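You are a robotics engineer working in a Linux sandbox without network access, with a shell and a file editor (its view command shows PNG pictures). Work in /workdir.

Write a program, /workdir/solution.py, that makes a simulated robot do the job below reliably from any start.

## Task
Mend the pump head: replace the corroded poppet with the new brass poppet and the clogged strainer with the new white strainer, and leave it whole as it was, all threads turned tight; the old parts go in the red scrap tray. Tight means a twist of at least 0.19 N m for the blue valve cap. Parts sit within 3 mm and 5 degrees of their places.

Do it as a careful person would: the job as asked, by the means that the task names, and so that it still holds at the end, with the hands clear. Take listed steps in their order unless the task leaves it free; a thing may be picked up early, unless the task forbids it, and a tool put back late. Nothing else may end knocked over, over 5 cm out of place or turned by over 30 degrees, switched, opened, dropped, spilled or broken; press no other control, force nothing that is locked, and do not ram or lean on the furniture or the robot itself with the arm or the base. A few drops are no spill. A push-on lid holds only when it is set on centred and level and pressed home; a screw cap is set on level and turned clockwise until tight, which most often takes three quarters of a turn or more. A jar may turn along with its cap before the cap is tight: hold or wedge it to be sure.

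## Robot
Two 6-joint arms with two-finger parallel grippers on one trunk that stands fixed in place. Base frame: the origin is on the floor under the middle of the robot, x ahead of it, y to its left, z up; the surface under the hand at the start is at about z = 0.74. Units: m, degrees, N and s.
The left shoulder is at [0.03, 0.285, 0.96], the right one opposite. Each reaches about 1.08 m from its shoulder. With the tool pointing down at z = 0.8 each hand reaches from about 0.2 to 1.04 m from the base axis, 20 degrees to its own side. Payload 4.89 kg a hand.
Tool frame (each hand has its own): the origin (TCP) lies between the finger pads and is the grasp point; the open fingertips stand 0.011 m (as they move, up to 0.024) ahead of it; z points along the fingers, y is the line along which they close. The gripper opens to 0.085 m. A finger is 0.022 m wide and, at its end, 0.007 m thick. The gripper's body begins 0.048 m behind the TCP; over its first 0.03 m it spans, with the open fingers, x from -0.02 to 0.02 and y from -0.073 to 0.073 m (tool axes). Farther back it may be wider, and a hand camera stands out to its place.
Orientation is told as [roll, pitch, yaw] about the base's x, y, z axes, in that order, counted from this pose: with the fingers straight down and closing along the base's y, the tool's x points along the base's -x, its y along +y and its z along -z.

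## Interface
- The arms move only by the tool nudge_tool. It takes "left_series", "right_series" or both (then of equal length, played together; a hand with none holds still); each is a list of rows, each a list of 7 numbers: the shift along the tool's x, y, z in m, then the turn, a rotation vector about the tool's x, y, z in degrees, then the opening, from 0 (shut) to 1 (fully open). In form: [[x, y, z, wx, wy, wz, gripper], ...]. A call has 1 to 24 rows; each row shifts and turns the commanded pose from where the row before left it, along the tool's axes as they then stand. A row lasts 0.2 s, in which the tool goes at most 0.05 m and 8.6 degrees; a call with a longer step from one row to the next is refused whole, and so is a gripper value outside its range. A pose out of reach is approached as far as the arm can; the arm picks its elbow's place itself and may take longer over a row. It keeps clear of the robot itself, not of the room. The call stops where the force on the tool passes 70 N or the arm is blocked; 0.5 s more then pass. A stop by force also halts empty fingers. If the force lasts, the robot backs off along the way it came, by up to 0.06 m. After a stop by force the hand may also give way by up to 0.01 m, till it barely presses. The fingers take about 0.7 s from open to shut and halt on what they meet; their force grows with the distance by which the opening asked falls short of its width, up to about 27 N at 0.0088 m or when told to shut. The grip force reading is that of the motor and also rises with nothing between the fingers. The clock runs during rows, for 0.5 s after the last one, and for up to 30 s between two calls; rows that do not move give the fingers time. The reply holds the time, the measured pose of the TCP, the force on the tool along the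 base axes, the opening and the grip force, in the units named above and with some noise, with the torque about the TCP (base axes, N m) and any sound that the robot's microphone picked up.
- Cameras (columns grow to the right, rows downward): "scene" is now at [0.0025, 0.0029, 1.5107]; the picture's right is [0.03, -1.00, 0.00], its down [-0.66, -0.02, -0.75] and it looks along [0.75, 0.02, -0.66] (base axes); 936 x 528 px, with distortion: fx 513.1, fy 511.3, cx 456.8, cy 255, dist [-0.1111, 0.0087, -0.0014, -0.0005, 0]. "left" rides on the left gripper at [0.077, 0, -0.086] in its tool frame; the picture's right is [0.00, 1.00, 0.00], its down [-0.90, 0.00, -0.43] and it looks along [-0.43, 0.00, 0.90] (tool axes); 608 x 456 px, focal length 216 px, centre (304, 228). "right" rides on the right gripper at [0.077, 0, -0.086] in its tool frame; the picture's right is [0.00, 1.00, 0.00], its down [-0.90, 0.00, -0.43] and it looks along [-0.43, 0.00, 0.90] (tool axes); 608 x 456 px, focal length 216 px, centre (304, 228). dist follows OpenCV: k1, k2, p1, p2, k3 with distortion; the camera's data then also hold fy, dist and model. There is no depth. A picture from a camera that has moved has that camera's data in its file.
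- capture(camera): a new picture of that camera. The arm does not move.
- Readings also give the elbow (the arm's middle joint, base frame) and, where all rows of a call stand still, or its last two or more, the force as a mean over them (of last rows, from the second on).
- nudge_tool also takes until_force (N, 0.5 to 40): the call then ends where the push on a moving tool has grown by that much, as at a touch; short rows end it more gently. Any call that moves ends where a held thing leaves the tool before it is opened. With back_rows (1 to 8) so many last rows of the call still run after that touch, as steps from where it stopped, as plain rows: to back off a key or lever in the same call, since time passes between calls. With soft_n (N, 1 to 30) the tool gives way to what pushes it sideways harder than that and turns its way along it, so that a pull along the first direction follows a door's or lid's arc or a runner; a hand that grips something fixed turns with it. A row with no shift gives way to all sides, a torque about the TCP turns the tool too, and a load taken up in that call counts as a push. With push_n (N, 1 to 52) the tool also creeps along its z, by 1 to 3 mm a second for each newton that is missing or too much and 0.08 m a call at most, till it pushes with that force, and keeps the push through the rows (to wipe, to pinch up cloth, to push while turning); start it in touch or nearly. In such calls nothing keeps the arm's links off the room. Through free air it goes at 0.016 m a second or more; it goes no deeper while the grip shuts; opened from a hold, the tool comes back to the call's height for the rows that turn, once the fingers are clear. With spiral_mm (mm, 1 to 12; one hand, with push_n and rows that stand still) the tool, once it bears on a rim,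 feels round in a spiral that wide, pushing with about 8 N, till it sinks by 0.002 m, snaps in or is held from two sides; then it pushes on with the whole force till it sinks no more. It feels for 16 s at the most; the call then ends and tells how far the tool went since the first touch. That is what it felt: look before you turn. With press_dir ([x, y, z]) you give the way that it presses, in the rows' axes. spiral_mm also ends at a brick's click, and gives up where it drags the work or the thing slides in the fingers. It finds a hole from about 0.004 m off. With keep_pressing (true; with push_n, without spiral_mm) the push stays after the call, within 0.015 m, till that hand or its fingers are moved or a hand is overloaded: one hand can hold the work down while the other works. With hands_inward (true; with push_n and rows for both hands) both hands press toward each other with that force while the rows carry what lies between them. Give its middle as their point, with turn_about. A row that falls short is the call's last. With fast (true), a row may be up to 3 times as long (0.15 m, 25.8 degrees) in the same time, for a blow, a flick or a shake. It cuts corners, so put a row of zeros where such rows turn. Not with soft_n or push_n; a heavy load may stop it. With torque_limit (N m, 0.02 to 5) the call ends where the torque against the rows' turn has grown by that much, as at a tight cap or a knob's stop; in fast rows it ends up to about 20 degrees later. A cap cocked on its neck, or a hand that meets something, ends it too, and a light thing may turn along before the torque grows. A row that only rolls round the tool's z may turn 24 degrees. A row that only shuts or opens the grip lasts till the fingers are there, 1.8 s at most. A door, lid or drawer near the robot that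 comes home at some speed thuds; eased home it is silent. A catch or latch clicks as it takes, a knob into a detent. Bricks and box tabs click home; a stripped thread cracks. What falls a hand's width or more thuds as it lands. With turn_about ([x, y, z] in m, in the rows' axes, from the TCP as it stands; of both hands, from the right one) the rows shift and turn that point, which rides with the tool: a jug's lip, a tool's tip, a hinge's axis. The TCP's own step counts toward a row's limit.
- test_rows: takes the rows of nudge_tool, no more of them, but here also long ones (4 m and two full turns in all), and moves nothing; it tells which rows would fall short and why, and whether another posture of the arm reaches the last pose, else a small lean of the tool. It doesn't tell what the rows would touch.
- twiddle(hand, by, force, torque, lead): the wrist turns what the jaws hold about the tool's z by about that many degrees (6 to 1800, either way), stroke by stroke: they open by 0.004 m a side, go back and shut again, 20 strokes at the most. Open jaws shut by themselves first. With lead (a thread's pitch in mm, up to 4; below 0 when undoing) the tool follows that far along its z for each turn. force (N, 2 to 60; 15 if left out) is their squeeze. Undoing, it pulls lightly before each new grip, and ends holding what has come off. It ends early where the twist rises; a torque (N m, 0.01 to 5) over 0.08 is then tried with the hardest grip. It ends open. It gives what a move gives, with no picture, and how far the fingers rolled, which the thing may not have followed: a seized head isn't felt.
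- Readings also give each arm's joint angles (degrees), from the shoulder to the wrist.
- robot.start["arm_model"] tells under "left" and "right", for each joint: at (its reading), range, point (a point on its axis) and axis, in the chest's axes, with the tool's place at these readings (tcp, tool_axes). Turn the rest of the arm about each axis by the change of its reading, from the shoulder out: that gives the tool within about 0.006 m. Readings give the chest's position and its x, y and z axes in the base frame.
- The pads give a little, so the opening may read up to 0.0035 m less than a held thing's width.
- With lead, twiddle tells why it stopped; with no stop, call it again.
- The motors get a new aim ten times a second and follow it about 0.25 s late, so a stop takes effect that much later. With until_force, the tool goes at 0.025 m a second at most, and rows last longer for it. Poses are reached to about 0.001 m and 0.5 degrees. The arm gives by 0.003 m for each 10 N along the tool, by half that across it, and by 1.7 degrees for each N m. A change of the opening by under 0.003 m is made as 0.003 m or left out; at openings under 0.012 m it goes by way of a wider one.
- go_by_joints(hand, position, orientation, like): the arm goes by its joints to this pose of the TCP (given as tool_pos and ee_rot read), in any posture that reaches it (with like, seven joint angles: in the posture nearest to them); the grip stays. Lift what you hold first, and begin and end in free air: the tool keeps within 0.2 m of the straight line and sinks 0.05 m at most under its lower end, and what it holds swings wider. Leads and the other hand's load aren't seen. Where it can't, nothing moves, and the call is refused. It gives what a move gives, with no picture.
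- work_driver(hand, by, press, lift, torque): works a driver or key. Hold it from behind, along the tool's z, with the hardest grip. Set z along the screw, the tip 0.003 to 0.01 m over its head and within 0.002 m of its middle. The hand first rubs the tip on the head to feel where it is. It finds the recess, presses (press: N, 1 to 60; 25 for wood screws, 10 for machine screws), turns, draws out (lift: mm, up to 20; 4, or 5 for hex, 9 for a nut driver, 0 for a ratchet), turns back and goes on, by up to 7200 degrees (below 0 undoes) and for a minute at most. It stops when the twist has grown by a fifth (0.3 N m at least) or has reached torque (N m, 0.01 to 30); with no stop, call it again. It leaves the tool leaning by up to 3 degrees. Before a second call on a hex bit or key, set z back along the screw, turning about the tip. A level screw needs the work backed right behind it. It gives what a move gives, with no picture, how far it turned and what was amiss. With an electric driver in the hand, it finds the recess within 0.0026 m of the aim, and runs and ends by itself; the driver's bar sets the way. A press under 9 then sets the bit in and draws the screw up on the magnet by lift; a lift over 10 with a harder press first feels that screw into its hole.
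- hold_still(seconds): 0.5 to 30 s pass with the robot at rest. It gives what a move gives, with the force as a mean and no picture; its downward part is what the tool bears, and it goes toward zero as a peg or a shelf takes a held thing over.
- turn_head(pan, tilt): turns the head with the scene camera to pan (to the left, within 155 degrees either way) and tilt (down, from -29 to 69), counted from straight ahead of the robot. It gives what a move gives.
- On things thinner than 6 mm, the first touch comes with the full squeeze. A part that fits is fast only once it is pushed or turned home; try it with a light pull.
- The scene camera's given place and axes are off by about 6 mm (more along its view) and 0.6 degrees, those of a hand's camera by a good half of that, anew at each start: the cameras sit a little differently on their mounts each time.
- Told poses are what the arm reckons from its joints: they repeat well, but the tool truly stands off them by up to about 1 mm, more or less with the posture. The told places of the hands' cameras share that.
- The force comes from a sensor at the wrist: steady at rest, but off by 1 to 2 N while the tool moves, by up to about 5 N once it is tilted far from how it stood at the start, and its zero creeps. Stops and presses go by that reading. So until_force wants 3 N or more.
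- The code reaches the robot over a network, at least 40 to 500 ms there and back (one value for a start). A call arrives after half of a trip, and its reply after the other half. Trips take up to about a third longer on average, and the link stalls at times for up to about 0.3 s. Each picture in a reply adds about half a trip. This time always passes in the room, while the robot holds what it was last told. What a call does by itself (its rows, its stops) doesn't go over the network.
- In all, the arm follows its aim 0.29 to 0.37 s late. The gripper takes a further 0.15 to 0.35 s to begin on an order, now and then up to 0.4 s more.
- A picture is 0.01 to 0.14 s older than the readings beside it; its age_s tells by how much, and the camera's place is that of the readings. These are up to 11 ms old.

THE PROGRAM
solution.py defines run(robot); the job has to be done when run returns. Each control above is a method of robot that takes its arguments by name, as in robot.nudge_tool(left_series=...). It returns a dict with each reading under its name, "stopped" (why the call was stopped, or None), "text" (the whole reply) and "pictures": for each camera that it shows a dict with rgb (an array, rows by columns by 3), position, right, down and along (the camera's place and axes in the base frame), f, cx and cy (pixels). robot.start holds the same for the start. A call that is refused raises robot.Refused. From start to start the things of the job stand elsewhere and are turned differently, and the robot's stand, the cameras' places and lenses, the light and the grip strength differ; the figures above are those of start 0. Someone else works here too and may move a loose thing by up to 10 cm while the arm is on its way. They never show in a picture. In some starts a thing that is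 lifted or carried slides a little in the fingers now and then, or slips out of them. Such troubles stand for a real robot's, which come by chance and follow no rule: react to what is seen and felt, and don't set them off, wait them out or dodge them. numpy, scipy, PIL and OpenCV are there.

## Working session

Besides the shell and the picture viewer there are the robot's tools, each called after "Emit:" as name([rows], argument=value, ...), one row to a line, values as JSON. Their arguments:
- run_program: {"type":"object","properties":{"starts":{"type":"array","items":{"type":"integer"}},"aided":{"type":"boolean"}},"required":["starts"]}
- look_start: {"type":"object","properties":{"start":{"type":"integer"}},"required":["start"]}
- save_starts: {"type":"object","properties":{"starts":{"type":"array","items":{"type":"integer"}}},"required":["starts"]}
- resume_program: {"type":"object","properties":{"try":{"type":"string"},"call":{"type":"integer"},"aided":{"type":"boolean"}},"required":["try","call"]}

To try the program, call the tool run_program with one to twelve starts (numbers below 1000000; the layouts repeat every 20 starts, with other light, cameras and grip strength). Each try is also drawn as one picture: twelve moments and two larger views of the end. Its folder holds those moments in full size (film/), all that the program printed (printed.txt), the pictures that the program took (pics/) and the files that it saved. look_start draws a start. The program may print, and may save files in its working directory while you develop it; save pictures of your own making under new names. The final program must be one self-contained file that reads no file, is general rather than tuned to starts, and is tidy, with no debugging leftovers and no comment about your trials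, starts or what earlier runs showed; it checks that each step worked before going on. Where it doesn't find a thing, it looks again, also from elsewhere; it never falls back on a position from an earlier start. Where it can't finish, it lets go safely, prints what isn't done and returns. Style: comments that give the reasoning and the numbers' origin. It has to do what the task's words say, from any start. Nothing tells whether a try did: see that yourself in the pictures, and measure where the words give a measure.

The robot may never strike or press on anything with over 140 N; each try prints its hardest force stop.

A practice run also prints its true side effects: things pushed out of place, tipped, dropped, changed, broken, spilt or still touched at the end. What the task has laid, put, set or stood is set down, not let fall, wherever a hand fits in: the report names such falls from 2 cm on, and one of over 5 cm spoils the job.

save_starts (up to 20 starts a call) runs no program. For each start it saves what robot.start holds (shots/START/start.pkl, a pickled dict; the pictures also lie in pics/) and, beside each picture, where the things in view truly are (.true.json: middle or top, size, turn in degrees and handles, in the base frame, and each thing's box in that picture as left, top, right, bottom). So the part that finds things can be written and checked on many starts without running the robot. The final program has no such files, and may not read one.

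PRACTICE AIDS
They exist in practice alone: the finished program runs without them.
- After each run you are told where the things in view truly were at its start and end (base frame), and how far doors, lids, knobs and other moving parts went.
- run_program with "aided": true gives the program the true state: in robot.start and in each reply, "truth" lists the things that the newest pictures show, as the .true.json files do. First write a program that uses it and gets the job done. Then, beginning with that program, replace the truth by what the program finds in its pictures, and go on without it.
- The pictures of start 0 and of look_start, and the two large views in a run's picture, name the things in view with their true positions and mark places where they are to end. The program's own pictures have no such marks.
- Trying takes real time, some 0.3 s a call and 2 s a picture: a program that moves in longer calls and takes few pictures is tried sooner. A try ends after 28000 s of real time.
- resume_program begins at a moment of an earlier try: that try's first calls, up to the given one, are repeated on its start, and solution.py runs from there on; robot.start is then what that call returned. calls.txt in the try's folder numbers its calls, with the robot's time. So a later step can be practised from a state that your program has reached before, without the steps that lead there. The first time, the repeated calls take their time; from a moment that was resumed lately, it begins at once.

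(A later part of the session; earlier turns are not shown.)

```bash
cd /workdir; ls runs; cat > dev/data.py <<'EOF'
import pickle,glob,cv2,numpy as np
def shots(run):
    out=[]
    for e in pickle.load(open(run+'/log.pkl','rb')):
        if e['kind']=='shot':
            e['run']=run; e['i']=len(out); out.append(e)
    return out
def rgb(e): return cv2.imdecode(np.frombuffer(e['pic']['rgb'],np.uint8),1)[:,:,::-1].copy()
def truth(e,name):
    for t in e['truth']:
        if t['name']==name and 'centre' in t: return t
RUNS=sorted(glob.glob('/workdir/runs/00[89]_*'))
def sheet(ims,cols,path,labels=None):
    h=max(i.shape[0] for i in ims); w=max(i.shape[1] for i in ims)
    W=np.zeros((h*((len(ims)+cols-1)//cols),w*cols,3),np.uint8)
    for k,i in enumerate(ims):
        i=np.ascontiguousarray(i)
        if labels: cv2.putText(i,str(labels[k]),(2,11),0,0.38,(255,255,0),1,cv2.LINE_AA)
        W[(k//cols)*h:(k//cols)*h+i.shape[0],(k%cols)*w:(k%cols)*w+i.shape[1]]=i
    cv2.imwrite(path,W[:,:,::-1])
EOF
python3 - <<'EOF'
import sys; sys.path.insert(0,'dev')
from data import *
from scipy.spatial.transform import Rotation as Rot
np.set_printoptions(suppress=True,precision=2,linewidth=160)
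for run in RUNS[:1]+RUNS[6:8]:
    S=shots(run); print(run,len(S))
    for e in S[:12]+S[12::9]:
        if e['cam']=='scene': continue
        p=e['pic']; pos,R=e['pose']
        A=np.array([p['right'],p['down'],p['along']]).T
        Rc=np.array([[0,1,0],[-.9022,0,-.4313],[-.4313,0,.9022]]).T
        Rt=A@Rc.T
        print('  ',e['cam'],e['tag'],'base diff',(p['position']-Rt@[0.077,0,-0.0864]-pos)*1000,'rot',Rot.from_matrix(Rt@R.T).as_rotvec(degrees=True))
EOF
```

```text
002_start0
003_start0
004_start0
005_start0
006_start0
007_start0
008_start1
008_start6
008_start9
009_start10
009_start12
009_start2
009_start3
009_start4
009_start5
009_start7
009_start8
/workdir/runs/008_start1 98
   left home base diff [-0.73 -0.3   0.18] rot [ 0.09  0.02 -0.06]
   right home base diff [ 0.38  0.18 -0.22] rot [ 0.03  0.01 -0.04]
   left calib base diff [-0.03 -0.48  0.37] rot [-0.01  0.02 -0.05]
   left calib base diff [-0.04 -0.25  0.26] rot [-0.    0.03 -0.04]
   left calib base diff [-0.25 -0.34  0.13] rot [-0.09 -0.04 -0.1 ]
   left calib base diff [-0.15 -0.18  0.02] rot [-0.01 -0.09 -0.05]
   left calib base diff [-0.35 -0.29  0.04] rot [ 0.11 -0.    0.04]
   left calib base diff [-0.5  -0.43  0.05] rot [ 0.11 -0.08 -0.02]
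   left unscrew base diff [-0.37 -0.14  0.04] rot [ 0.   -0.09 -0.06]
   left unscrew base diff [-0.3   0.08  0.17] rot [-0.02 -0.13 -0.04]
   left unscrew base diff [-0.42 -0.08 -0.1 ] rot [-0.   -0.05  0.01]
   left unscrew base diff [-0.59 -0.05  0.12] rot [-0.06 -0.07 -0.05]
   left gripped base diff [-0.33 -0.43  0.39] rot [ 0.06  0.05 -0.08]
   right lifted base diff [ 0.39  0.23 -0.21] rot [ 0.04  0.01 -0.03]
   left down base diff [-0.26 -0.33 -0.08] rot [ 0.03  0.08 -0.01]
   right down base diff [ 0.11  0.41 -0.2 ] rot [ 0.03 -0.01 -0.02]
   left down base diff [-0.5  -0.07 -0.34] rot [ 0.05  0.03 -0.06]
   left left_pump base diff [-0.46 -0.71 -0.23] rot [-0.01  0.   -0.01]
   left screw base diff [-0.51 -0.18 -0.33] rot [ 0.06 -0.11 -0.08]
/workdir/runs/009_start3 95
   left home base diff [0.32 0.5  0.32] rot [ 0.06  0.09 -0.02]
   right home base diff [-0.16 -0.32  0.04] rot [-0.04 -0.03 -0.  ]
   left calib base diff [0.15 0.77 0.44] rot [ 0.03 -0.03 -0.02]
   left calib base diff [-0.22  0.52  0.06] rot [ 0.01  0.05 -0.03]
   left calib base diff [-0.26  0.89 -0.1 ] rot [-0.02  0.02 -0.  ]
   left calib base diff [-0.43  0.63  0.08] rot [-0.   -0.1   0.03]
   left calib base diff [-0.23  0.59  0.02] rot [ 0.14 -0.02  0.06]
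   left calib base diff [ 0.08  0.61 -0.01] rot [ 0.13 -0.09  0.  ]
   left unscrew base diff [-0.12  0.64 -0.15] rot [-0.01 -0.16  0.04]
   left unscrew base diff [-0.05  0.85  0.16] rot [-0.   -0.15  0.01]
   left unscrew base diff [-0.    0.82  0.16] rot [-0.02 -0.14 -0.02]
   left unscrew base diff [0.07 0.68 0.16] rot [-0.01 -0.15 -0.  ]
   left gripped base diff [0.14 0.98 0.43] rot [0.05 0.01 0.03]
   right lifted base diff [ 0.08 -0.22 -0.12] rot [ 0.06  0.01 -0.  ]
   left down base diff [ 0.03  0.97 -0.08] rot [0.05 0.01 0.03]
   left hover base diff [0.23 0.75 0.  ] rot [0.09 0.05 0.04]
   left around base diff [ 0.07  0.8  -0.04] rot [0.02 0.06 0.04]
   left gripped base diff [ 0.1   0.38 -0.13] rot [ 0.09  0.   -0.03]
   left done base diff [0.14 0.77 0.36] rot [ 0.04  0.03 -0.08]
/workdir/runs/009_start4 95
   left home base diff [ 0.21  1.04 -0.3 ] rot [0.05 0.09 0.09]
   right home base diff [ 0.29 -0.55 -0.28] rot [-0.06  0.06  0.12]
   right calib base diff [ 0.16 -0.41  0.49] rot [-0.   -0.04  0.13]
   right calib base diff [-0.02 -0.47 -0.2 ] rot [0.02 0.05 0.13]
   right calib base diff [-0.25 -0.67 -0.19] rot [-0.03 -0.    0.18]
   right calib base diff [ 0.12 -0.71 -0.08] rot [-0.04 -0.09  0.07]
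   right calib base diff [ 0.3  -0.63 -0.05] rot [ 0.05 -0.03  0.08]
   right calib base diff [ 0.15 -0.73 -0.11] rot [ 0.08 -0.04  0.12]
   right unscrew base diff [ 0.19 -0.88 -0.23] rot [ 0.01 -0.08  0.14]
   right unscrew base diff [ 0.22 -0.69  0.  ] rot [-0.02 -0.05  0.07]
   right unscrew base diff [ 0.1  -0.59 -0.08] rot [-0.02 -0.09  0.3 ]
   right unscrew base diff [ 0.17 -0.47 -0.16] rot [-0.01 -0.14  0.19]
   right gripped base diff [ 0.28 -0.49 -0.21] rot [0.02 0.01 0.13]
   right over base diff [ 0.33 -0.35 -0.05] rot [0.01 0.04 0.08]
   right left base diff [ 0.26 -0.43 -0.24] rot [-0.   -0.    0.17]
   left left base diff [-0.06  0.86 -0.05] rot [0.02 0.04 0.1 ]
   left hover base diff [0.08 0.4  0.41] rot [-0.02  0.03  0.09]
   right around base diff [ 0.23 -0.27 -0.02] rot [0.01 0.04 0.08]
   right gripped base diff [ 0.39 -0.24  0.28] rot [-0.03  0.07  0.08]
   right done base diff [ 0.24 -0.63  0.06] rot [-0.02  0.04  0.03]
```

```bash
cd /workdir; ls; ls dev runs; cat dev/proto.py
```

```text
dev
pics
runs
shots
solution.py
start0
dev:
data.py
e1.py
e2.py
e3.py
e4.py
e5.py
e6.py
geo.py
lib.py
mont.py
proto.py
slides.py

runs:
002_start0
003_start0
004_start0
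005_start0
006_start0
007_start0
008_start1
008_start6
008_start9
009_start10
009_start12
009_start2
009_start3
009_start4
009_start5
009_start7
009_start8
import numpy as np, cv2, pickle, time
from scipy.spatial.transform import Rotation as Rot
BENCH=0.74; UP=np.array([0,0,1.]); FULL=0.085
DOWN=np.diag([-1.,1,-1])
def tool_axes(yaw=0.,lean=0.): return Rot.from_euler('yz',[-lean,yaw],degrees=True).as_matrix()@DOWN
def ori(rpy): return Rot.from_euler('xyz',rpy,degrees=True).as_matrix()@DOWN
class Lost(Exception): pass
class Part:
    def __init__(s,name,radius,height,width,hold,seat):
        s.name,s.radius,s.height,s.width,s.hold,s.seat=name,radius,height,width,hold,seat
        s.foot=None; s.in_pump=False
LOG=[]
class Arm:
    def __init__(s,robot,name):
        s.robot,s.name=robot,name; s.reply=robot.start
        s.pos,s.rot=s.measured(); s.gap=FULL; s.load=None
        s.base=np.array(robot.start['arm_model'][name]['point'][0])+robot.start['chest position']
        s.side=1 if name=='left' else -1
    def read(s,k): return s.reply[s.name+'_'+k]
    def measured(s): return np.array(s.read('tool_pos')),ori(s.read('ee_rot'))
    def spare(s,pos,rot):
        w=pos-0.242*rot[:,2]-s.base; r=np.hypot(w[0],w[1])
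        a=np.arctan2(w[1],w[0])+s.side*np.arcsin(min(1,0.134/r))
        out=np.array([np.cos(a),np.sin(a),0]); n=np.cross(UP,out)
        ax=np.cross(rot[:,2],n); ax/=np.linalg.norm(ax)
        w1=w-0.1*ax
        return 0.817-np.hypot(w1@out,w1[2])
    def go(s,way,step=0.04,rest=0,**kw):
        poses=[(s.pos,s.rot)]
        for p,R in way:
            p0,R0=poses[-1]; rv=Rot.from_matrix(R0.T@R).as_rotvec()
            n=max(1,int(np.ceil(max(np.linalg.norm(p-p0)/step,np.degrees(np.linalg.norm(rv))/8))))
            poses+=[(p0+(p-p0)*i/n,R0@Rot.from_rotvec(rv*i/n).as_matrix()) for i in range(1,n+1)]
        poses+=poses[-1:]*rest
        return s.play(poses,**kw)
    def play(s,poses,**kw):
        for i in range(0,len(poses)-1,24):
            part=poses[i:i+25]
            rows=[[*map(float,Ra.T@(pb-pa)),*map(float,Rot.from_matrix(Ra.T@Rb).as_rotvec(degrees=True)),s.gap/FULL] for (pa,Ra),(pb,Rb) in zip(part,part[1:])]
            s.reply=s.robot.nudge_tool(**{s.name+'_series':rows},**kw)
            s.pos,s.rot=part[-1]
            ex=[l for l in s.reply['text'].split('\n') if not l.startswith(('left_','right_','chest','head','t:')) and 'joints allow' not in l]
            LOG.append(dict(kind='move',hand=s.name,cmd=(s.pos,s.rot),kw=kw,reply={k:v for k,v in s.reply.items() if k not in('pictures','text')},ex=ex))
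            print(f"  {s.reply['t']:.1f} {s.name} cmd {np.round(s.pos,4)} got {s.read('tool_pos')} {s.read('ee_rot')} F {s.read('contact_force')} Tz {s.read('torque')[2]} op {s.read('opening')} {s.read('grasp_force')}",[e[:110] for e in ex] or '')
            short='out of reach' in s.reply['text']
            if s.reply['stopped'] or short:
                s.pos,s.rot=s.measured()
            if s.load and abs(s.read('opening')-s.load.width)>0.004:
                raise Lost
            if s.reply['stopped'] or short: return False
        return True
    def settle(s,pos):
        for i in range(3):
            err=pos-s.measured()[0]; err[np.abs(err)<0.00055]=0
            if not err.any(): break
            s.go([(s.pos+err,s.rot)],rest=1)
    def grip(s,gap):
        s.gap=max(0.,min(FULL,gap)); s.play([(s.pos,s.rot)]*2)
    def turn(s,deg,rise=0.,step=22,**kw):
        n=int(np.ceil(abs(deg)/step))
        return s.play([(s.pos+UP*rise*i/n,s.rot@Rot.from_euler('z',deg*i/n,degrees=True).as_matrix()) for i in range(n+1)],**kw)
    def yaw(s): return np.degrees(np.arctan2(-s.rot[0,1],s.rot[1,1]))
    def balls(s,gap,load=None):
        g=gap/2
        b=[(0,0,-0.075,0.03),(0,0,-0.11,0.042),(0,0,-0.15,0.042),(0,0,-0.2,0.05),(0,0,-0.25,0.06),(0.077,0,-0.095,0.03)]
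        for k in(-1,1): b+=[(0,k*(g+0.002),0.012,0.012),(0,k*(g+0.01),-0.015,0.017),(0,k*(g+0.06)/2,-0.04,0.02),(0,k*0.053,-0.065,0.022)]
        if load: b+=[(0,0,load.hold-load.radius*0.6,load.radius*1.15)]
        return np.array(b)
class Job:
    def __init__(s,robot):
        s.robot=robot; s.arms=[Arm(robot,'left'),Arm(robot,'right')]; s.T={}
        s.cap=Part('blue valve cap',0.029,0.049,0.0575,0.036,0.862)
        s.olds=Part('clogged strainer',0.02,0.047,0.04,0.040,0.852); s.news=Part('white strainer',0.02,0.047,0.04,0.040,0.852)
        s.spring=Part('valve spring',0.0097,0.032,0.019,0.031,0.862)
        s.oldp=Part('corroded poppet',0.0115,0.04,0.012,0.040,0.852); s.newp=Part('brass poppet',0.0115,0.04,0.012,0.040,0.852)
        s.parts=[s.cap,s.olds,s.news,s.spring,s.oldp,s.newp]
        s.truth(robot.start)
    def truth(s,r):
        for t in r['truth']:
            if 'top' in t: s.tray=np.array(t['top'])
            else:
                o=s.T.get(t['name']); s.T[t['name']]=t
    def shot(s,cam,tag,part=None):
        r=s.robot.capture(camera=cam); s.truth(r)
        arm=[a for a in s.arms if a.name==cam]
        p=dict(r['pictures'][cam]); p['rgb']=cv2.imencode('.png',p['rgb'][:,:,::-1])[1].tobytes()
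        LOG.append(dict(kind='shot',cam=cam,tag=tag,part=part and part.name,pic=p,truth=r['truth'],pose=arm[0].measured() if arm else None,opening=arm[0].read('opening') if arm else None))
        if part:
            t=s.T.get(part.name); vis=any(x['name']==part.name for x in r['truth'])
            rel=np.round((arm[0].measured()[1].T@(np.array(t['centre'])-arm[0].measured()[0]))*1000,1) if arm and t else None
            print('SHOT',cam,tag,part.name,'vis',vis,t and (t['centre'],'tilt',t['tilt'],'yaw',t['yaw']),'rel',rel)
    def obstacles(s,skip=None):
        x,y=s.pump
        top=max([0.862]+[p.seat+p.height for p in s.parts if p.in_pump and p is not skip])
        ob=[(x,y,0,0,0.032,top),(x,y,0,0,0.043,0.815),(x,y,0.033,0.092,0,0.815),(x,y,0.058,0.102,0,0.752),(*s.tray[:2],0.06,0.085,0,0.775)]
        ob+=[(*p.foot[:2],0,0,p.radius,p.foot[2]+p.height) for p in s.parts if p is not skip and p.foot is not None and not p.in_pump]
        return np.array(ob)
    def room(s,balls,pos,rot,ob):
        c=pos+balls[:,:3]@rot.T
        d=np.maximum(np.abs(c[:,None,:2]-ob[:,:2])-ob[:,2:4],0)
        side=np.maximum(np.linalg.norm(d,axis=2)-ob[:,4],0)
        return (np.hypot(side,np.maximum(c[:,2:]-ob[:,5],0))-balls[:,3:]).min()
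    def travel(s,arm,pos,rot,gap=None):
        if gap is not None: arm.gap=gap
        ob=s.obstacles(arm.load); balls=arm.balls(arm.gap,arm.load)
        rv=Rot.from_matrix(arm.rot.T@rot).as_rotvec()
        n=max(1,int(np.ceil(max(np.linalg.norm(pos-arm.pos)/0.03,np.degrees(np.linalg.norm(rv))/7.5))))
        P=[arm.pos+(pos-arm.pos)*i/n for i in range(n+1)]; Rs=[arm.rot@Rot.from_rotvec(rv*i/n).as_matrix() for i in range(n+1)]
        need=[]
        for p,R in zip(P,Rs):
            z=p[2]
            while s.room(balls,np.array([p[0],p[1],z]),R,ob)<0.012: z+=0.004
            need.append(z if z>p[2] else 0)
        way=[(np.array([*P[i][:2],max(P[i][2],*need[max(0,i-1):i+2])]),Rs[i]) for i in range(n+1)]
        way=[w for w in way if np.linalg.norm(w[0]-arm.pos)>1e-6 or w is way[-1]]
        if np.linalg.norm(way[-1][0]-pos)>1e-6: way.append((pos,rot))
        return arm.go(way,step=0.045,rest=1)
    def use(s,arm):
        for a in s.arms:
            if a is not arm: s.park(a)
    def park(s,a):
        home=np.array([0.5,a.side*0.42,1.0])
        if np.linalg.norm(a.pos-home)>0.01: s.travel(a,home,tool_axes())
    def grasps(s,part,foot,arms,skip_tray=False):
        ob=s.obstacles(part); out=[]
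        if skip_tray: ob=np.delete(ob,4,0)
        for arm in arms:
            balls=arm.balls(min(FULL,part.width+0.024))
            for lean in (0,8,14,20,26):
                for yaw in range(-90,91,15):
                    R=tool_axes(yaw,lean); p=foot+UP*part.hold
                    if min(arm.spare(p,R),arm.spare(p+UP*0.07,R))<0.003: continue
                    room=s.room(balls,p,R,ob)
                    if room<0.003: continue
                    out.append((lean*2+abs(yaw)*0.1+max(0,0.02-room)*1500,arm,yaw,lean))
        return sorted(out,key=lambda g:g[0])
    def spot(s,part,arm,lean,other,near):
        best=None; ob=s.obstacles(part)
        for x in np.arange(-0.17,0.05,0.02)+s.pump[0]:
            for y in np.arange(-0.4,0.41,0.02)+s.pump[1]:
                p=np.array([x,y,BENCH+part.hold])
                if min(a.spare(p+UP*0.08,R) for a,R in((arm,tool_axes(0,lean)),(other,tool_axes())))<0.01: continue
                free=s.room(np.array([[0,0,0,part.radius]]),np.array([x,y,BENCH]),np.eye(3),ob)
                room=s.room(arm.balls(FULL),p,tool_axes(0,lean),ob)
                if free<0.04 or room<0.015: continue
                cost=np.hypot(x-near[0],y-near[1])-2*min(free,0.07)+0.5*max(0,s.pump[0]-0.1-x)
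                if best is None or cost<best[0]: best=(cost,np.array([x,y,BENCH]))
        return best[1]
    def where(s,part):
        t=s.T[part.name]
        if t['tilt']>5: raise RuntimeError(f'{part.name} is tilted {t}')
        return np.array([*t['centre'][:2],t['foot_top_z'][0]])
    def pick(s,part,arm,R):
        s.use(arm); gap=min(FULL,part.width+0.024)
        if part.in_pump:
            p=np.array([*s.pump,part.seat+part.hold])
            s.travel(arm,p+UP*0.04,R,gap); arm.settle(p+UP*0.04); s.shot(arm.name,'hover_pump',part)
        else:
            for i in range(3):
                p=part.foot+UP*part.hold
                s.travel(arm,p+UP*0.06,R,gap); s.shot(arm.name,'hover',part)
                f=s.where(part); d=np.linalg.norm(f-part.foot); part.foot=f
                if d>0.01: print('MOVED',part.name,d); return False
                break
            p=part.foot+UP*part.hold
            arm.go([(p+UP*0.04,R)],rest=1); arm.settle(p+UP*0.04)
        arm.go([(arm.pos-UP*0.04,R)],step=0.01,rest=1,until_force=6); s.shot(arm.name,'around',part)
        if not part.in_pump:
            f=s.where(part); d=np.linalg.norm(f-part.foot); part.foot=f
            if d>0.005:
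                print('MOVED LATE',part.name,d); arm.go([(arm.pos+UP*0.06,R)]); return False
        arm.grip(part.width-0.009 if part.width>0.02 else 0); s.shot(arm.name,'gripped',part)
        if abs(arm.read('opening')-part.width)>0.004:
            print('MISSED',part.name); arm.grip(gap); arm.go([(arm.pos+UP*0.06,R)]); return False
        s.lift(part,arm); return True
    def lift(s,part,arm):
        arm.load=part; was=part.in_pump; part.in_pump=False
        up=s.obstacles(part)[0,5]+0.012+part.hold-arm.pos[2] if was else 0.05
        part.foot=None
        arm.go([(arm.pos+UP*up,arm.rot)],step=0.015,rest=1); s.shot(arm.name,'lifted',part)
    def put(s,part,arm,foot,R,pump=False):
        p=foot+UP*part.hold
        up=s.obstacles(part)[0,5]+0.012-foot[2] if pump else 0.05
        s.travel(arm,p+UP*up,R)
        if pump: arm.settle(p+UP*up)
        s.shot(arm.name,'over_pump' if pump else 'over',part)
        if not pump and up>0.02: arm.go([(p+UP*0.02,R)],step=0.015,until_force=5)
        arm.go([(np.array([*arm.pos[:2],p[2]-0.01]),R)],step=0.003,until_force=4)
        print('TOUCH',part.name,round(arm.measured()[0][2]-p[2],4)); s.shot(arm.name,'down',part)
        if part is s.cap and pump: part.in_pump=True; return
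        arm.load=None; arm.grip(min(FULL,part.width+0.024)); 
        arm.go([(arm.pos+UP*0.05,arm.rot)],step=0.02,rest=1); s.shot(arm.name,'left_pump' if pump else 'left',part)
        part.in_pump=pump; part.foot=s.where(part)
    def carry(s,part,goal,held=False):
        A=s.main; B=[a for a in s.arms if a is not A][0]
        for attempt in range(7):
            print('CARRY',part.name,goal,attempt)
            arm=A
            try:
                if not part.in_pump and not held:
                    s.shot('scene','survey',part); part.foot=s.where(part)
                src=np.array([*s.pump,0]) if part.in_pump or held else part.foot
                tray=s.tray+[0,-0.035 if part is s.olds else 0.03,0]
                last=A if goal!='tray' else s.arms[1]
                if part.in_pump or held: arm,yaw,lean=A,0,0
                else:
                    g=s.grasps(part,part.foot,s.arms)
                    good=[x for x in g if x[1] is last and x[3]==0]
                    _,arm,yaw,lean=(good or g)[0]
                print('GRASP',arm.name,yaw,lean)
                if held: held=False; s.lift(part,arm)
                elif not s.pick(part,arm,tool_axes(yaw,lean)): continue
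                if arm is not last or lean or goal=='bench':
                    s.put(part,arm,s.spot(part,arm,lean,last,(s.tray if goal=='tray' else s.pump)),tool_axes(0,lean))
                    if goal=='bench': return
                elif goal=='tray':
                    s.put(part,arm,tray,tool_axes()); return
                else:
                    s.put(part,arm,np.array([*s.pump,part.seat]),tool_axes(),True); return
            except Lost:
                print('LOST',part.name,arm.reply['text']); arm.load=None; part.foot=None
                s.shot(arm.name,'lost',part); s.robot.hold_still(seconds=2); s.shot(arm.name,'lost',part)
                arm.grip(FULL); arm.go([(arm.pos+UP*0.05,arm.rot)]); s.shot(arm.name,'lost',part)
                for a in s.arms: s.park(a)
                s.shot('scene','lost',part)
                t=s.T[part.name]
                if np.hypot(*(np.array(t['centre'][:2])-s.pump))<0.005 and t['tilt']<5:
                    part.in_pump=True
                    if goal=='pump': return
        raise RuntimeError('gave up')
    def run(s):
        s.pump=np.array(s.T['blue valve cap']['centre'][:2])
        for a in s.arms: s.tray=np.array([0.87,s.pump[1]-0.27,0.744])
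        for p in(s.cap,s.olds,s.spring,s.oldp): p.in_pump=True
        s.cap.seat=0.856
        for p in(s.news,s.newp): p.foot=s.where(p)
        s.main=A=s.arms[0] if s.pump[1]>0.01 else s.arms[1]
        for a in s.arms: s.park(a)
        s.shot('scene','survey')
        for a in s.arms:
            s.shot(a.name,'home')
        c=np.array([*s.pump,0])
        for d,yaw in(((-0.06,0,1.0),0),((0,0,0.935),0),((0,0,0.935),75),((0,0,0.935),150),((0,0,0.935),-75),((0,0,0.935),-140)):
            if abs(A.yaw()-yaw)>100: A.turn(A.yaw())
            s.travel(A,c+d,tool_axes(yaw)); s.shot(A.name,'calib',s.cap)
        start=-140 
        A.settle(c+[0,0,0.935]); A.go([(A.pos+UP*(0.892-0.935),A.rot)],step=0.01,until_force=6)
        for k in range(4):
            A.grip(0); A.turn(-290,0.002*290/360 if k<3 else 0.001,torque_limit=1.5); s.shot(A.name,'unscrew',s.cap)
            if k<3: A.grip(0.075); A.turn(290)
        s.cap.seat=0.862
        A.grip(0.075); A.turn(150); A.go([(np.array([*A.pos[:2],0.898]),A.rot)],rest=1); s.shot(A.name,'around',s.cap); A.grip(0); s.shot(A.name,'gripped',s.cap)
        s.carry(s.cap,'bench',True)
        s.carry(s.olds,'tray'); s.carry(s.spring,'bench'); s.carry(s.oldp,'tray')
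        s.use(A); s.travel(A,c+[0,0,0.9],tool_axes(),FULL); s.shot(A.name,'empty')
        s.carry(s.newp,'pump'); s.carry(s.spring,'pump'); s.carry(s.news,'pump'); s.carry(s.cap,'pump')
        A.load=None; total=0
        A.grip(0.075); s.shot(A.name,'cap_on',s.cap); A.turn(-150+A.yaw())
        for k in range(6):
            y0=A.yaw(); A.grip(0)
            ok=A.turn(290,-0.002*290/360,step=12,torque_limit=0.12); d=(y0-A.yaw())%360; total+=d; print('TURNED',d,total); s.shot(A.name,'screw',s.cap)
            if not ok: break
            A.grip(0.075); A.turn(-290)
        for k in range(8):
            A.play([(A.pos,A.rot)]*4)
            if abs(A.read('torque')[2])>0.3: break
            A.turn(1)
        A.grip(FULL); A.go([(A.pos+UP*0.05,A.rot)]); A.turn(A.yaw()); s.shot(A.name,'done',s.cap)
        for a in s.arms: s.park(a)
        s.shot('scene','end'); print('DONE')
def run(robot):
    j=Job(robot)
    try: j.run()
    except RuntimeError as e: print('FAILED',e)
    finally:
        print('leaflet',j.T.get('leaflet')); pickle.dump(LOG,open('log.pkl','wb'))
```

```bash
cd /workdir; cat dev/data.py dev/geo.py dev/mont.py; cat shots/0/pics/000_scene.true.json | head -150
```

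```text
import pickle,glob,cv2,numpy as np
def shots(run):
    out=[]
    for e in pickle.load(open(run+'/log.pkl','rb')):
        if e['kind']=='shot':
            e['run']=run; e['i']=len(out); out.append(e)
    return out
def rgb(e): return cv2.imdecode(np.frombuffer(e['pic']['rgb'],np.uint8),1)[:,:,::-1].copy()
def truth(e,name):
    for t in e['truth']:
        if t['name']==name and 'centre' in t: return t
RUNS=sorted(glob.glob('/workdir/runs/00[89]_*'))
def sheet(ims,cols,path,labels=None):
    h=max(i.shape[0] for i in ims); w=max(i.shape[1] for i in ims)
    W=np.zeros((h*((len(ims)+cols-1)//cols),w*cols,3),np.uint8)
    for k,i in enumerate(ims):
        i=np.ascontiguousarray(i)
        if labels: cv2.putText(i,str(labels[k]),(2,11),0,0.38,(255,255,0),1,cv2.LINE_AA)
        W[(k//cols)*h:(k//cols)*h+i.shape[0],(k%cols)*w:(k%cols)*w+i.shape[1]]=i
    cv2.imwrite(path,W[:,:,::-1])
import numpy as np, pickle, cv2, json
from scipy.spatial.transform import Rotation as Rot
R0=np.diag([-1.,1,-1])
def ori(rpy): return Rot.from_euler('xyz',rpy,degrees=True).as_matrix()@R0
def K(p): return np.array([[p['f'],0,p['cx']],[0,p.get('fy',p['f']),p['cy']],[0,0,1.]])
def back(p,uv,z):
    n=cv2.undistortPoints(np.array(uv,float).reshape(-1,1,2),K(p),np.array(p.get('dist',[0.]*5),float)).reshape(-1,2)
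    d=n[:,:1]*np.array(p['right'])+n[:,1:]*np.array(p['down'])+np.array(p['along'])
    return np.array(p['position'])+d*((z-p['position'][2])/d[:,2:])
def proj(p,P):
    A=np.array([p['right'],p['down'],p['along']]); q=(np.array(P,float).reshape(-1,3)-p['position'])@A.T
    return cv2.projectPoints(q,np.zeros(3),np.zeros(3),K(p),np.array(p.get('dist',[0.]*5),float))[0].reshape(-1,2)
import sys
from PIL import Image, ImageDraw
# usage: mont.py out cols scale [crop=l,t,r,b] files...
out=sys.argv[1]; cols=int(sys.argv[2]); sc=float(sys.argv[3]); fs=sys.argv[4:]
crop=None
if fs[0].startswith('crop='): crop=tuple(map(int,fs[0][5:].split(','))); fs=fs[1:]
ims=[]
for f in fs:
    im=Image.open(f).convert('RGB')
    if crop: im=im.crop(crop)
    im=im.resize((int(im.width*sc),int(im.height*sc)),Image.BICUBIC)
    ImageDraw.Draw(im).text((3,3),'/'.join(f.split('/')[-3:]).replace('pics/',''),fill=(255,255,0))
    ims.append(im)
w=max(i.width for i in ims); h=max(i.height for i in ims)
W=Image.new('RGB',(w*cols,h*((len(ims)+cols-1)//cols)))
for k,i in enumerate(ims): W.paste(i,((k%cols)*w,(k//cols)*h))
W.save(out)
{"time_s": 0.0, "things": [{"name": "brass poppet", "centre": [0.742, 0.006, 0.76], "size": [0.023, 0.023, 0.04], "yaw": -29.0, "tilt": 0, "foot_top_z": [0.74, 0.78], "box": [463, 288, 473, 307]}, {"name": "white strainer", "centre": [0.864, 0.215, 0.763], "size": [0.04, 0.04, 0.047], "yaw": -144.0, "tilt": 0, "foot_top_z": [0.74, 0.787], "box": [366, 242, 387, 268]}, {"name": "blue valve cap", "centre": [0.84, 0.0, 0.881], "size": [0.058, 0.058, 0.049], "yaw": -90.0, "tilt": 0, "foot_top_z": [0.856, 0.905], "box": [459, 204, 487, 237]}, {"name": "red scrap tray", "top": [0.87, -0.27, 0.744], "size": [0.156, 0.106], "yaw": -90.0}, {"name": "red scrap tray", "centre": [0.87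, -0.27, 0.757], "size": [0.17, 0.12, 0.035], "yaw": -90.0, "tilt": 0, "foot_top_z": [0.74, 0.775], "box": [551, 236, 636, 283]}]}
```

View /workdir/start0/pics/000_scene.png

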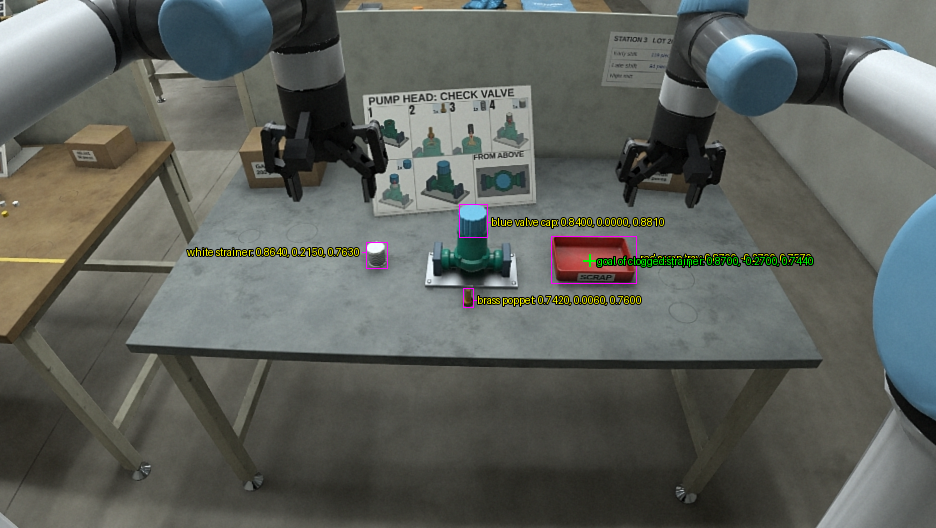

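```bash
cd /workdir/dev; cat > v1.py <<'E'
from data import *
import sys
S=shots(RUNS[int(sys.argv[1])])
for e in S: print(e['i'],e['cam'],e['tag'],e['part'],end=' | ')
sel=[e for e in S if e['cam']!='scene'][:20]
sheet([cv2.resize(rgb(e),None,fx=0.66,fy=0.66,interpolation=cv2.INTER_AREA) for e in sel],5,'/workdir/pics/a.png',[f"{e['i']} {e['tag']} {e['part']}" for e in sel])
E
python v1.py 0
```

```text
0 scene survey None | 1 left home None | 2 right home None | 3 left calib blue valve cap | 4 left calib blue valve cap | 5 left calib blue valve cap | 6 left calib blue valve cap | 7 left calib blue valve cap | 8 left calib blue valve cap | 9 left unscrew blue valve cap | 10 left unscrew blue valve cap | 11 left unscrew blue valve cap | 12 left unscrew blue valve cap | 13 left around blue valve cap | 14 left gripped blue valve cap | 15 left lifted blue valve cap | 16 left over blue valve cap | 17 left down blue valve cap | 18 left left blue valve cap | 19 left hover_pump clogged strainer | 20 left around clogged strainer | 21 left gripped clogged strainer | 22 left lifted clogged strainer | 23 left over clogged strainer | 24 left down clogged strainer | 25 left left clogged strainer | 26 scene survey clogged strainer | 27 right hover clogged strainer | 28 right around clogged strainer | 29 right gripped clogged strainer | 30 right lifted clogged strainer | 31 right over clogged strainer | 32 right down clogged strainer | 33 right left clogged strainer | 34 left hover_pump valve spring | 35 left around valve spring | 36 left gripped valve spring | 37 left lifted valve spring | 38 left over valve spring | 39 left down valve spring | 40 left left valve spring | 41 left hover_pump corroded poppet | 42 left around corroded poppet | 43 left gripped corroded poppet | 44 left lifted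 corroded poppet | 45 left over corroded poppet | 46 left down corroded poppet | 47 left left corroded poppet | 48 scene survey corroded poppet | 49 right hover corroded poppet | 50 right around corroded poppet | 51 scene survey corroded poppet | 52 right hover corroded poppet | 53 right around corroded poppet | 54 right gripped corroded poppet | 55 right lifted corroded poppet | 56 right over corroded poppet | 57 right down corroded poppet | 58 right left corroded poppet | 59 left empty None | 60 scene survey brass poppet | 61 left hover brass poppet | 62 left around brass poppet | 63 left gripped brass poppet | 64 left lifted brass poppet | 65 left over_pump brass poppet | 66 left down brass poppet | 67 left left_pump brass poppet | 68 scene survey valve spring | 69 left hover valve spring | 70 left around valve spring | 71 left gripped valve spring | 72 left lifted valve spring | 73 left over_pump valve spring | 74 left down valve spring | 75 left left_pump valve spring | 76 scene survey white strainer | 77 left hover white strainer | 78 left around white strainer | 79 left gripped white strainer | 80 left lifted white strainer | 81 left over_pump white strainer | 82 left down white strainer | 83 left left_pump white strainer | 84 scene survey blue valve cap | 85 left hover blue valve cap | 86 left around blue valve cap | 87 left gripped blue valve cap | 88 left lifted blue valve cap | 89 left over_pump blue valve cap | 90 left down blue valve cap | 91 left cap_on blue valve cap | 92 left screw blue valve cap | 93 left screw blue valve cap | 94 left screw blue valve cap | 95 left screw blue valve cap | 96 left done blue valve cap | 97 scene end None | 
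```

View /workdir/pics/a.png

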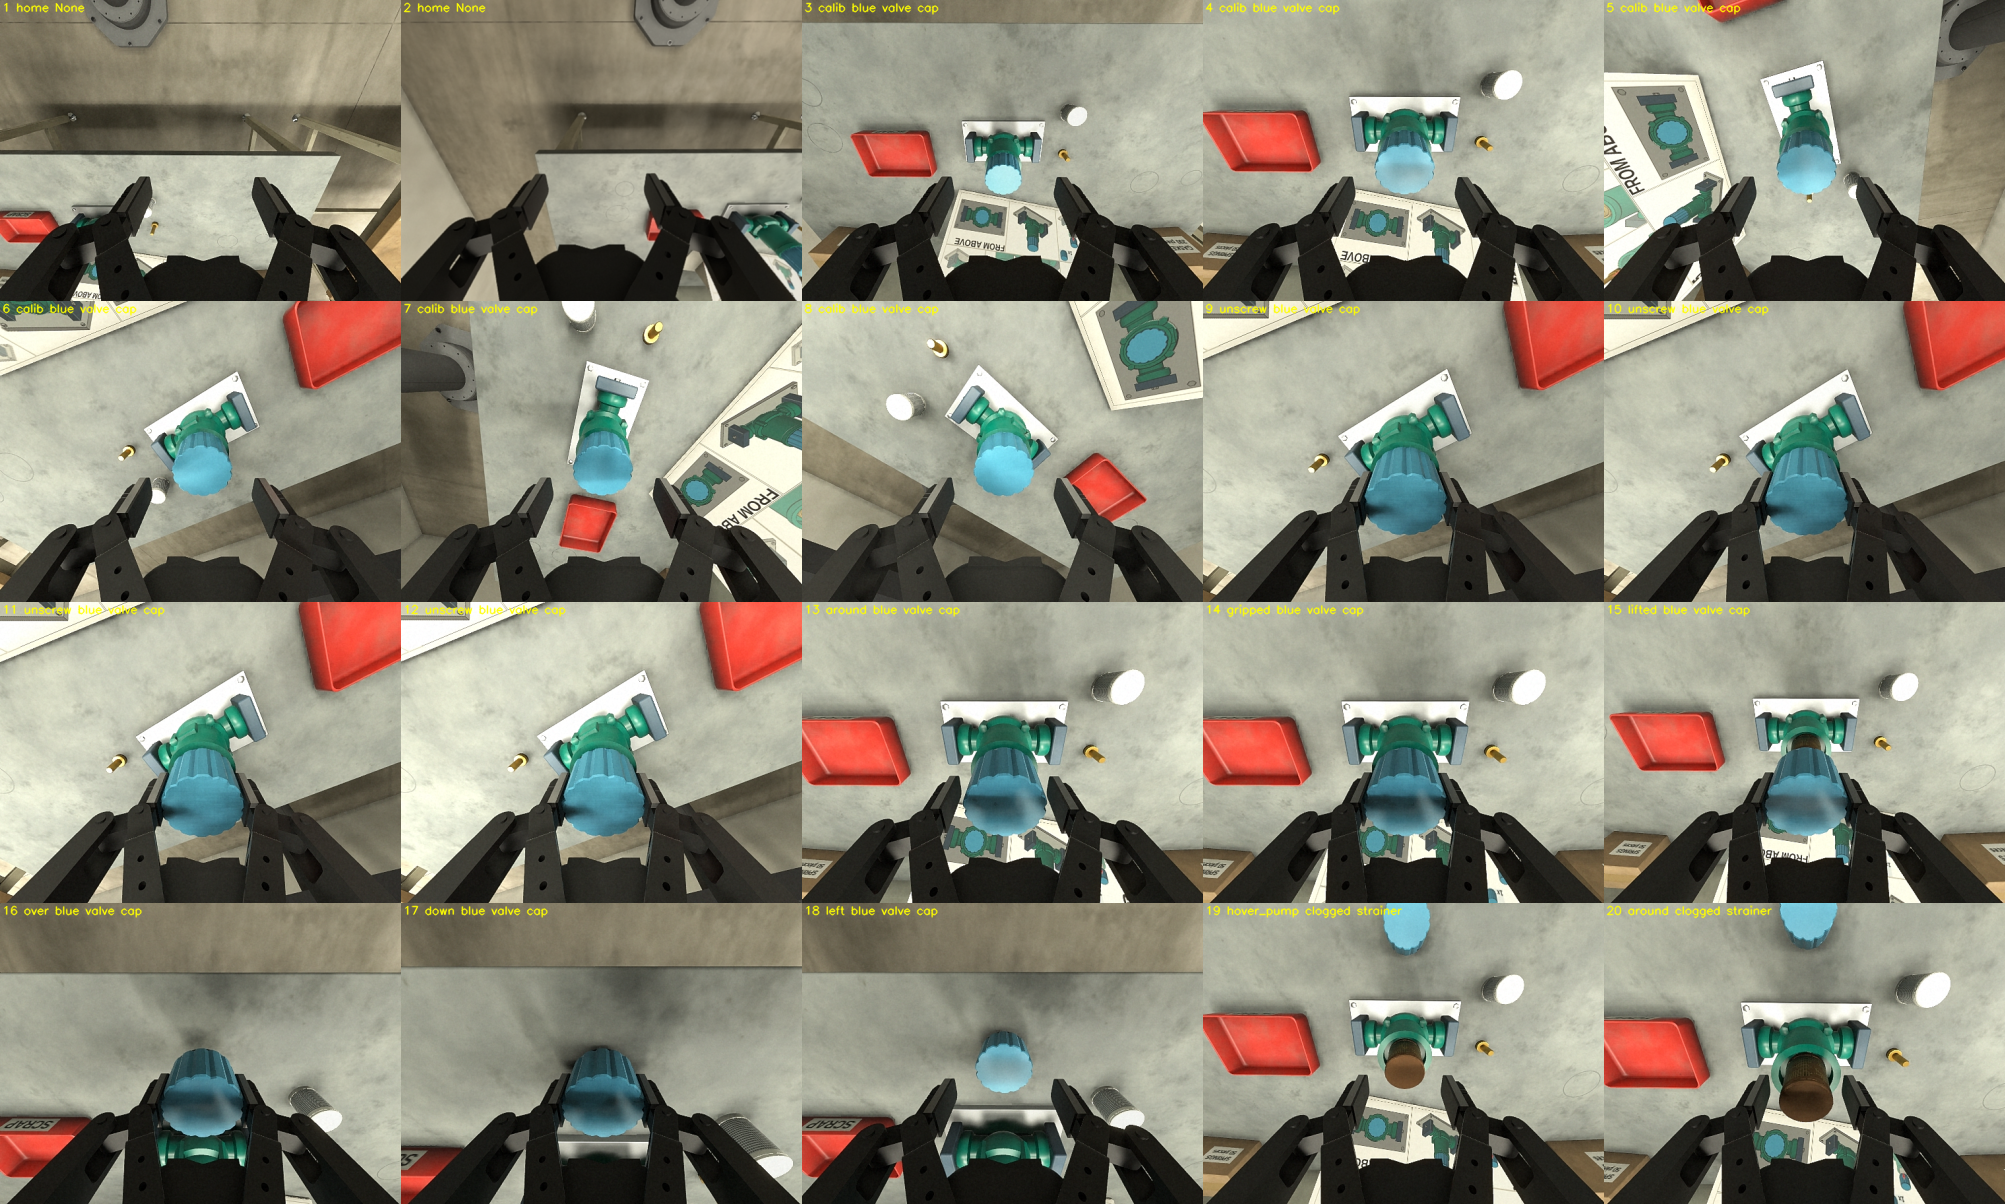

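```bash
cd /workdir/dev; cat > v1.py <<'E'
from data import *
import sys
S=shots(RUNS[int(sys.argv[1])])
ids=[int(x) for x in sys.argv[2].split(',')]
sel=[S[i] for i in ids]
sheet([cv2.resize(rgb(e)[100:400,154:454],None,fx=1.33,fy=1.33,interpolation=cv2.INTER_CUBIC) for e in sel],5,'/workdir/pics/a.png',[f"{e['i']} {e['tag']} {e['part']}" for e in sel])
E
python v1.py 0 34,35,36,37,40,41,42,43,44,47,59,61,62,63,65,66,67,69,70,73
```

```text
(no output)
```

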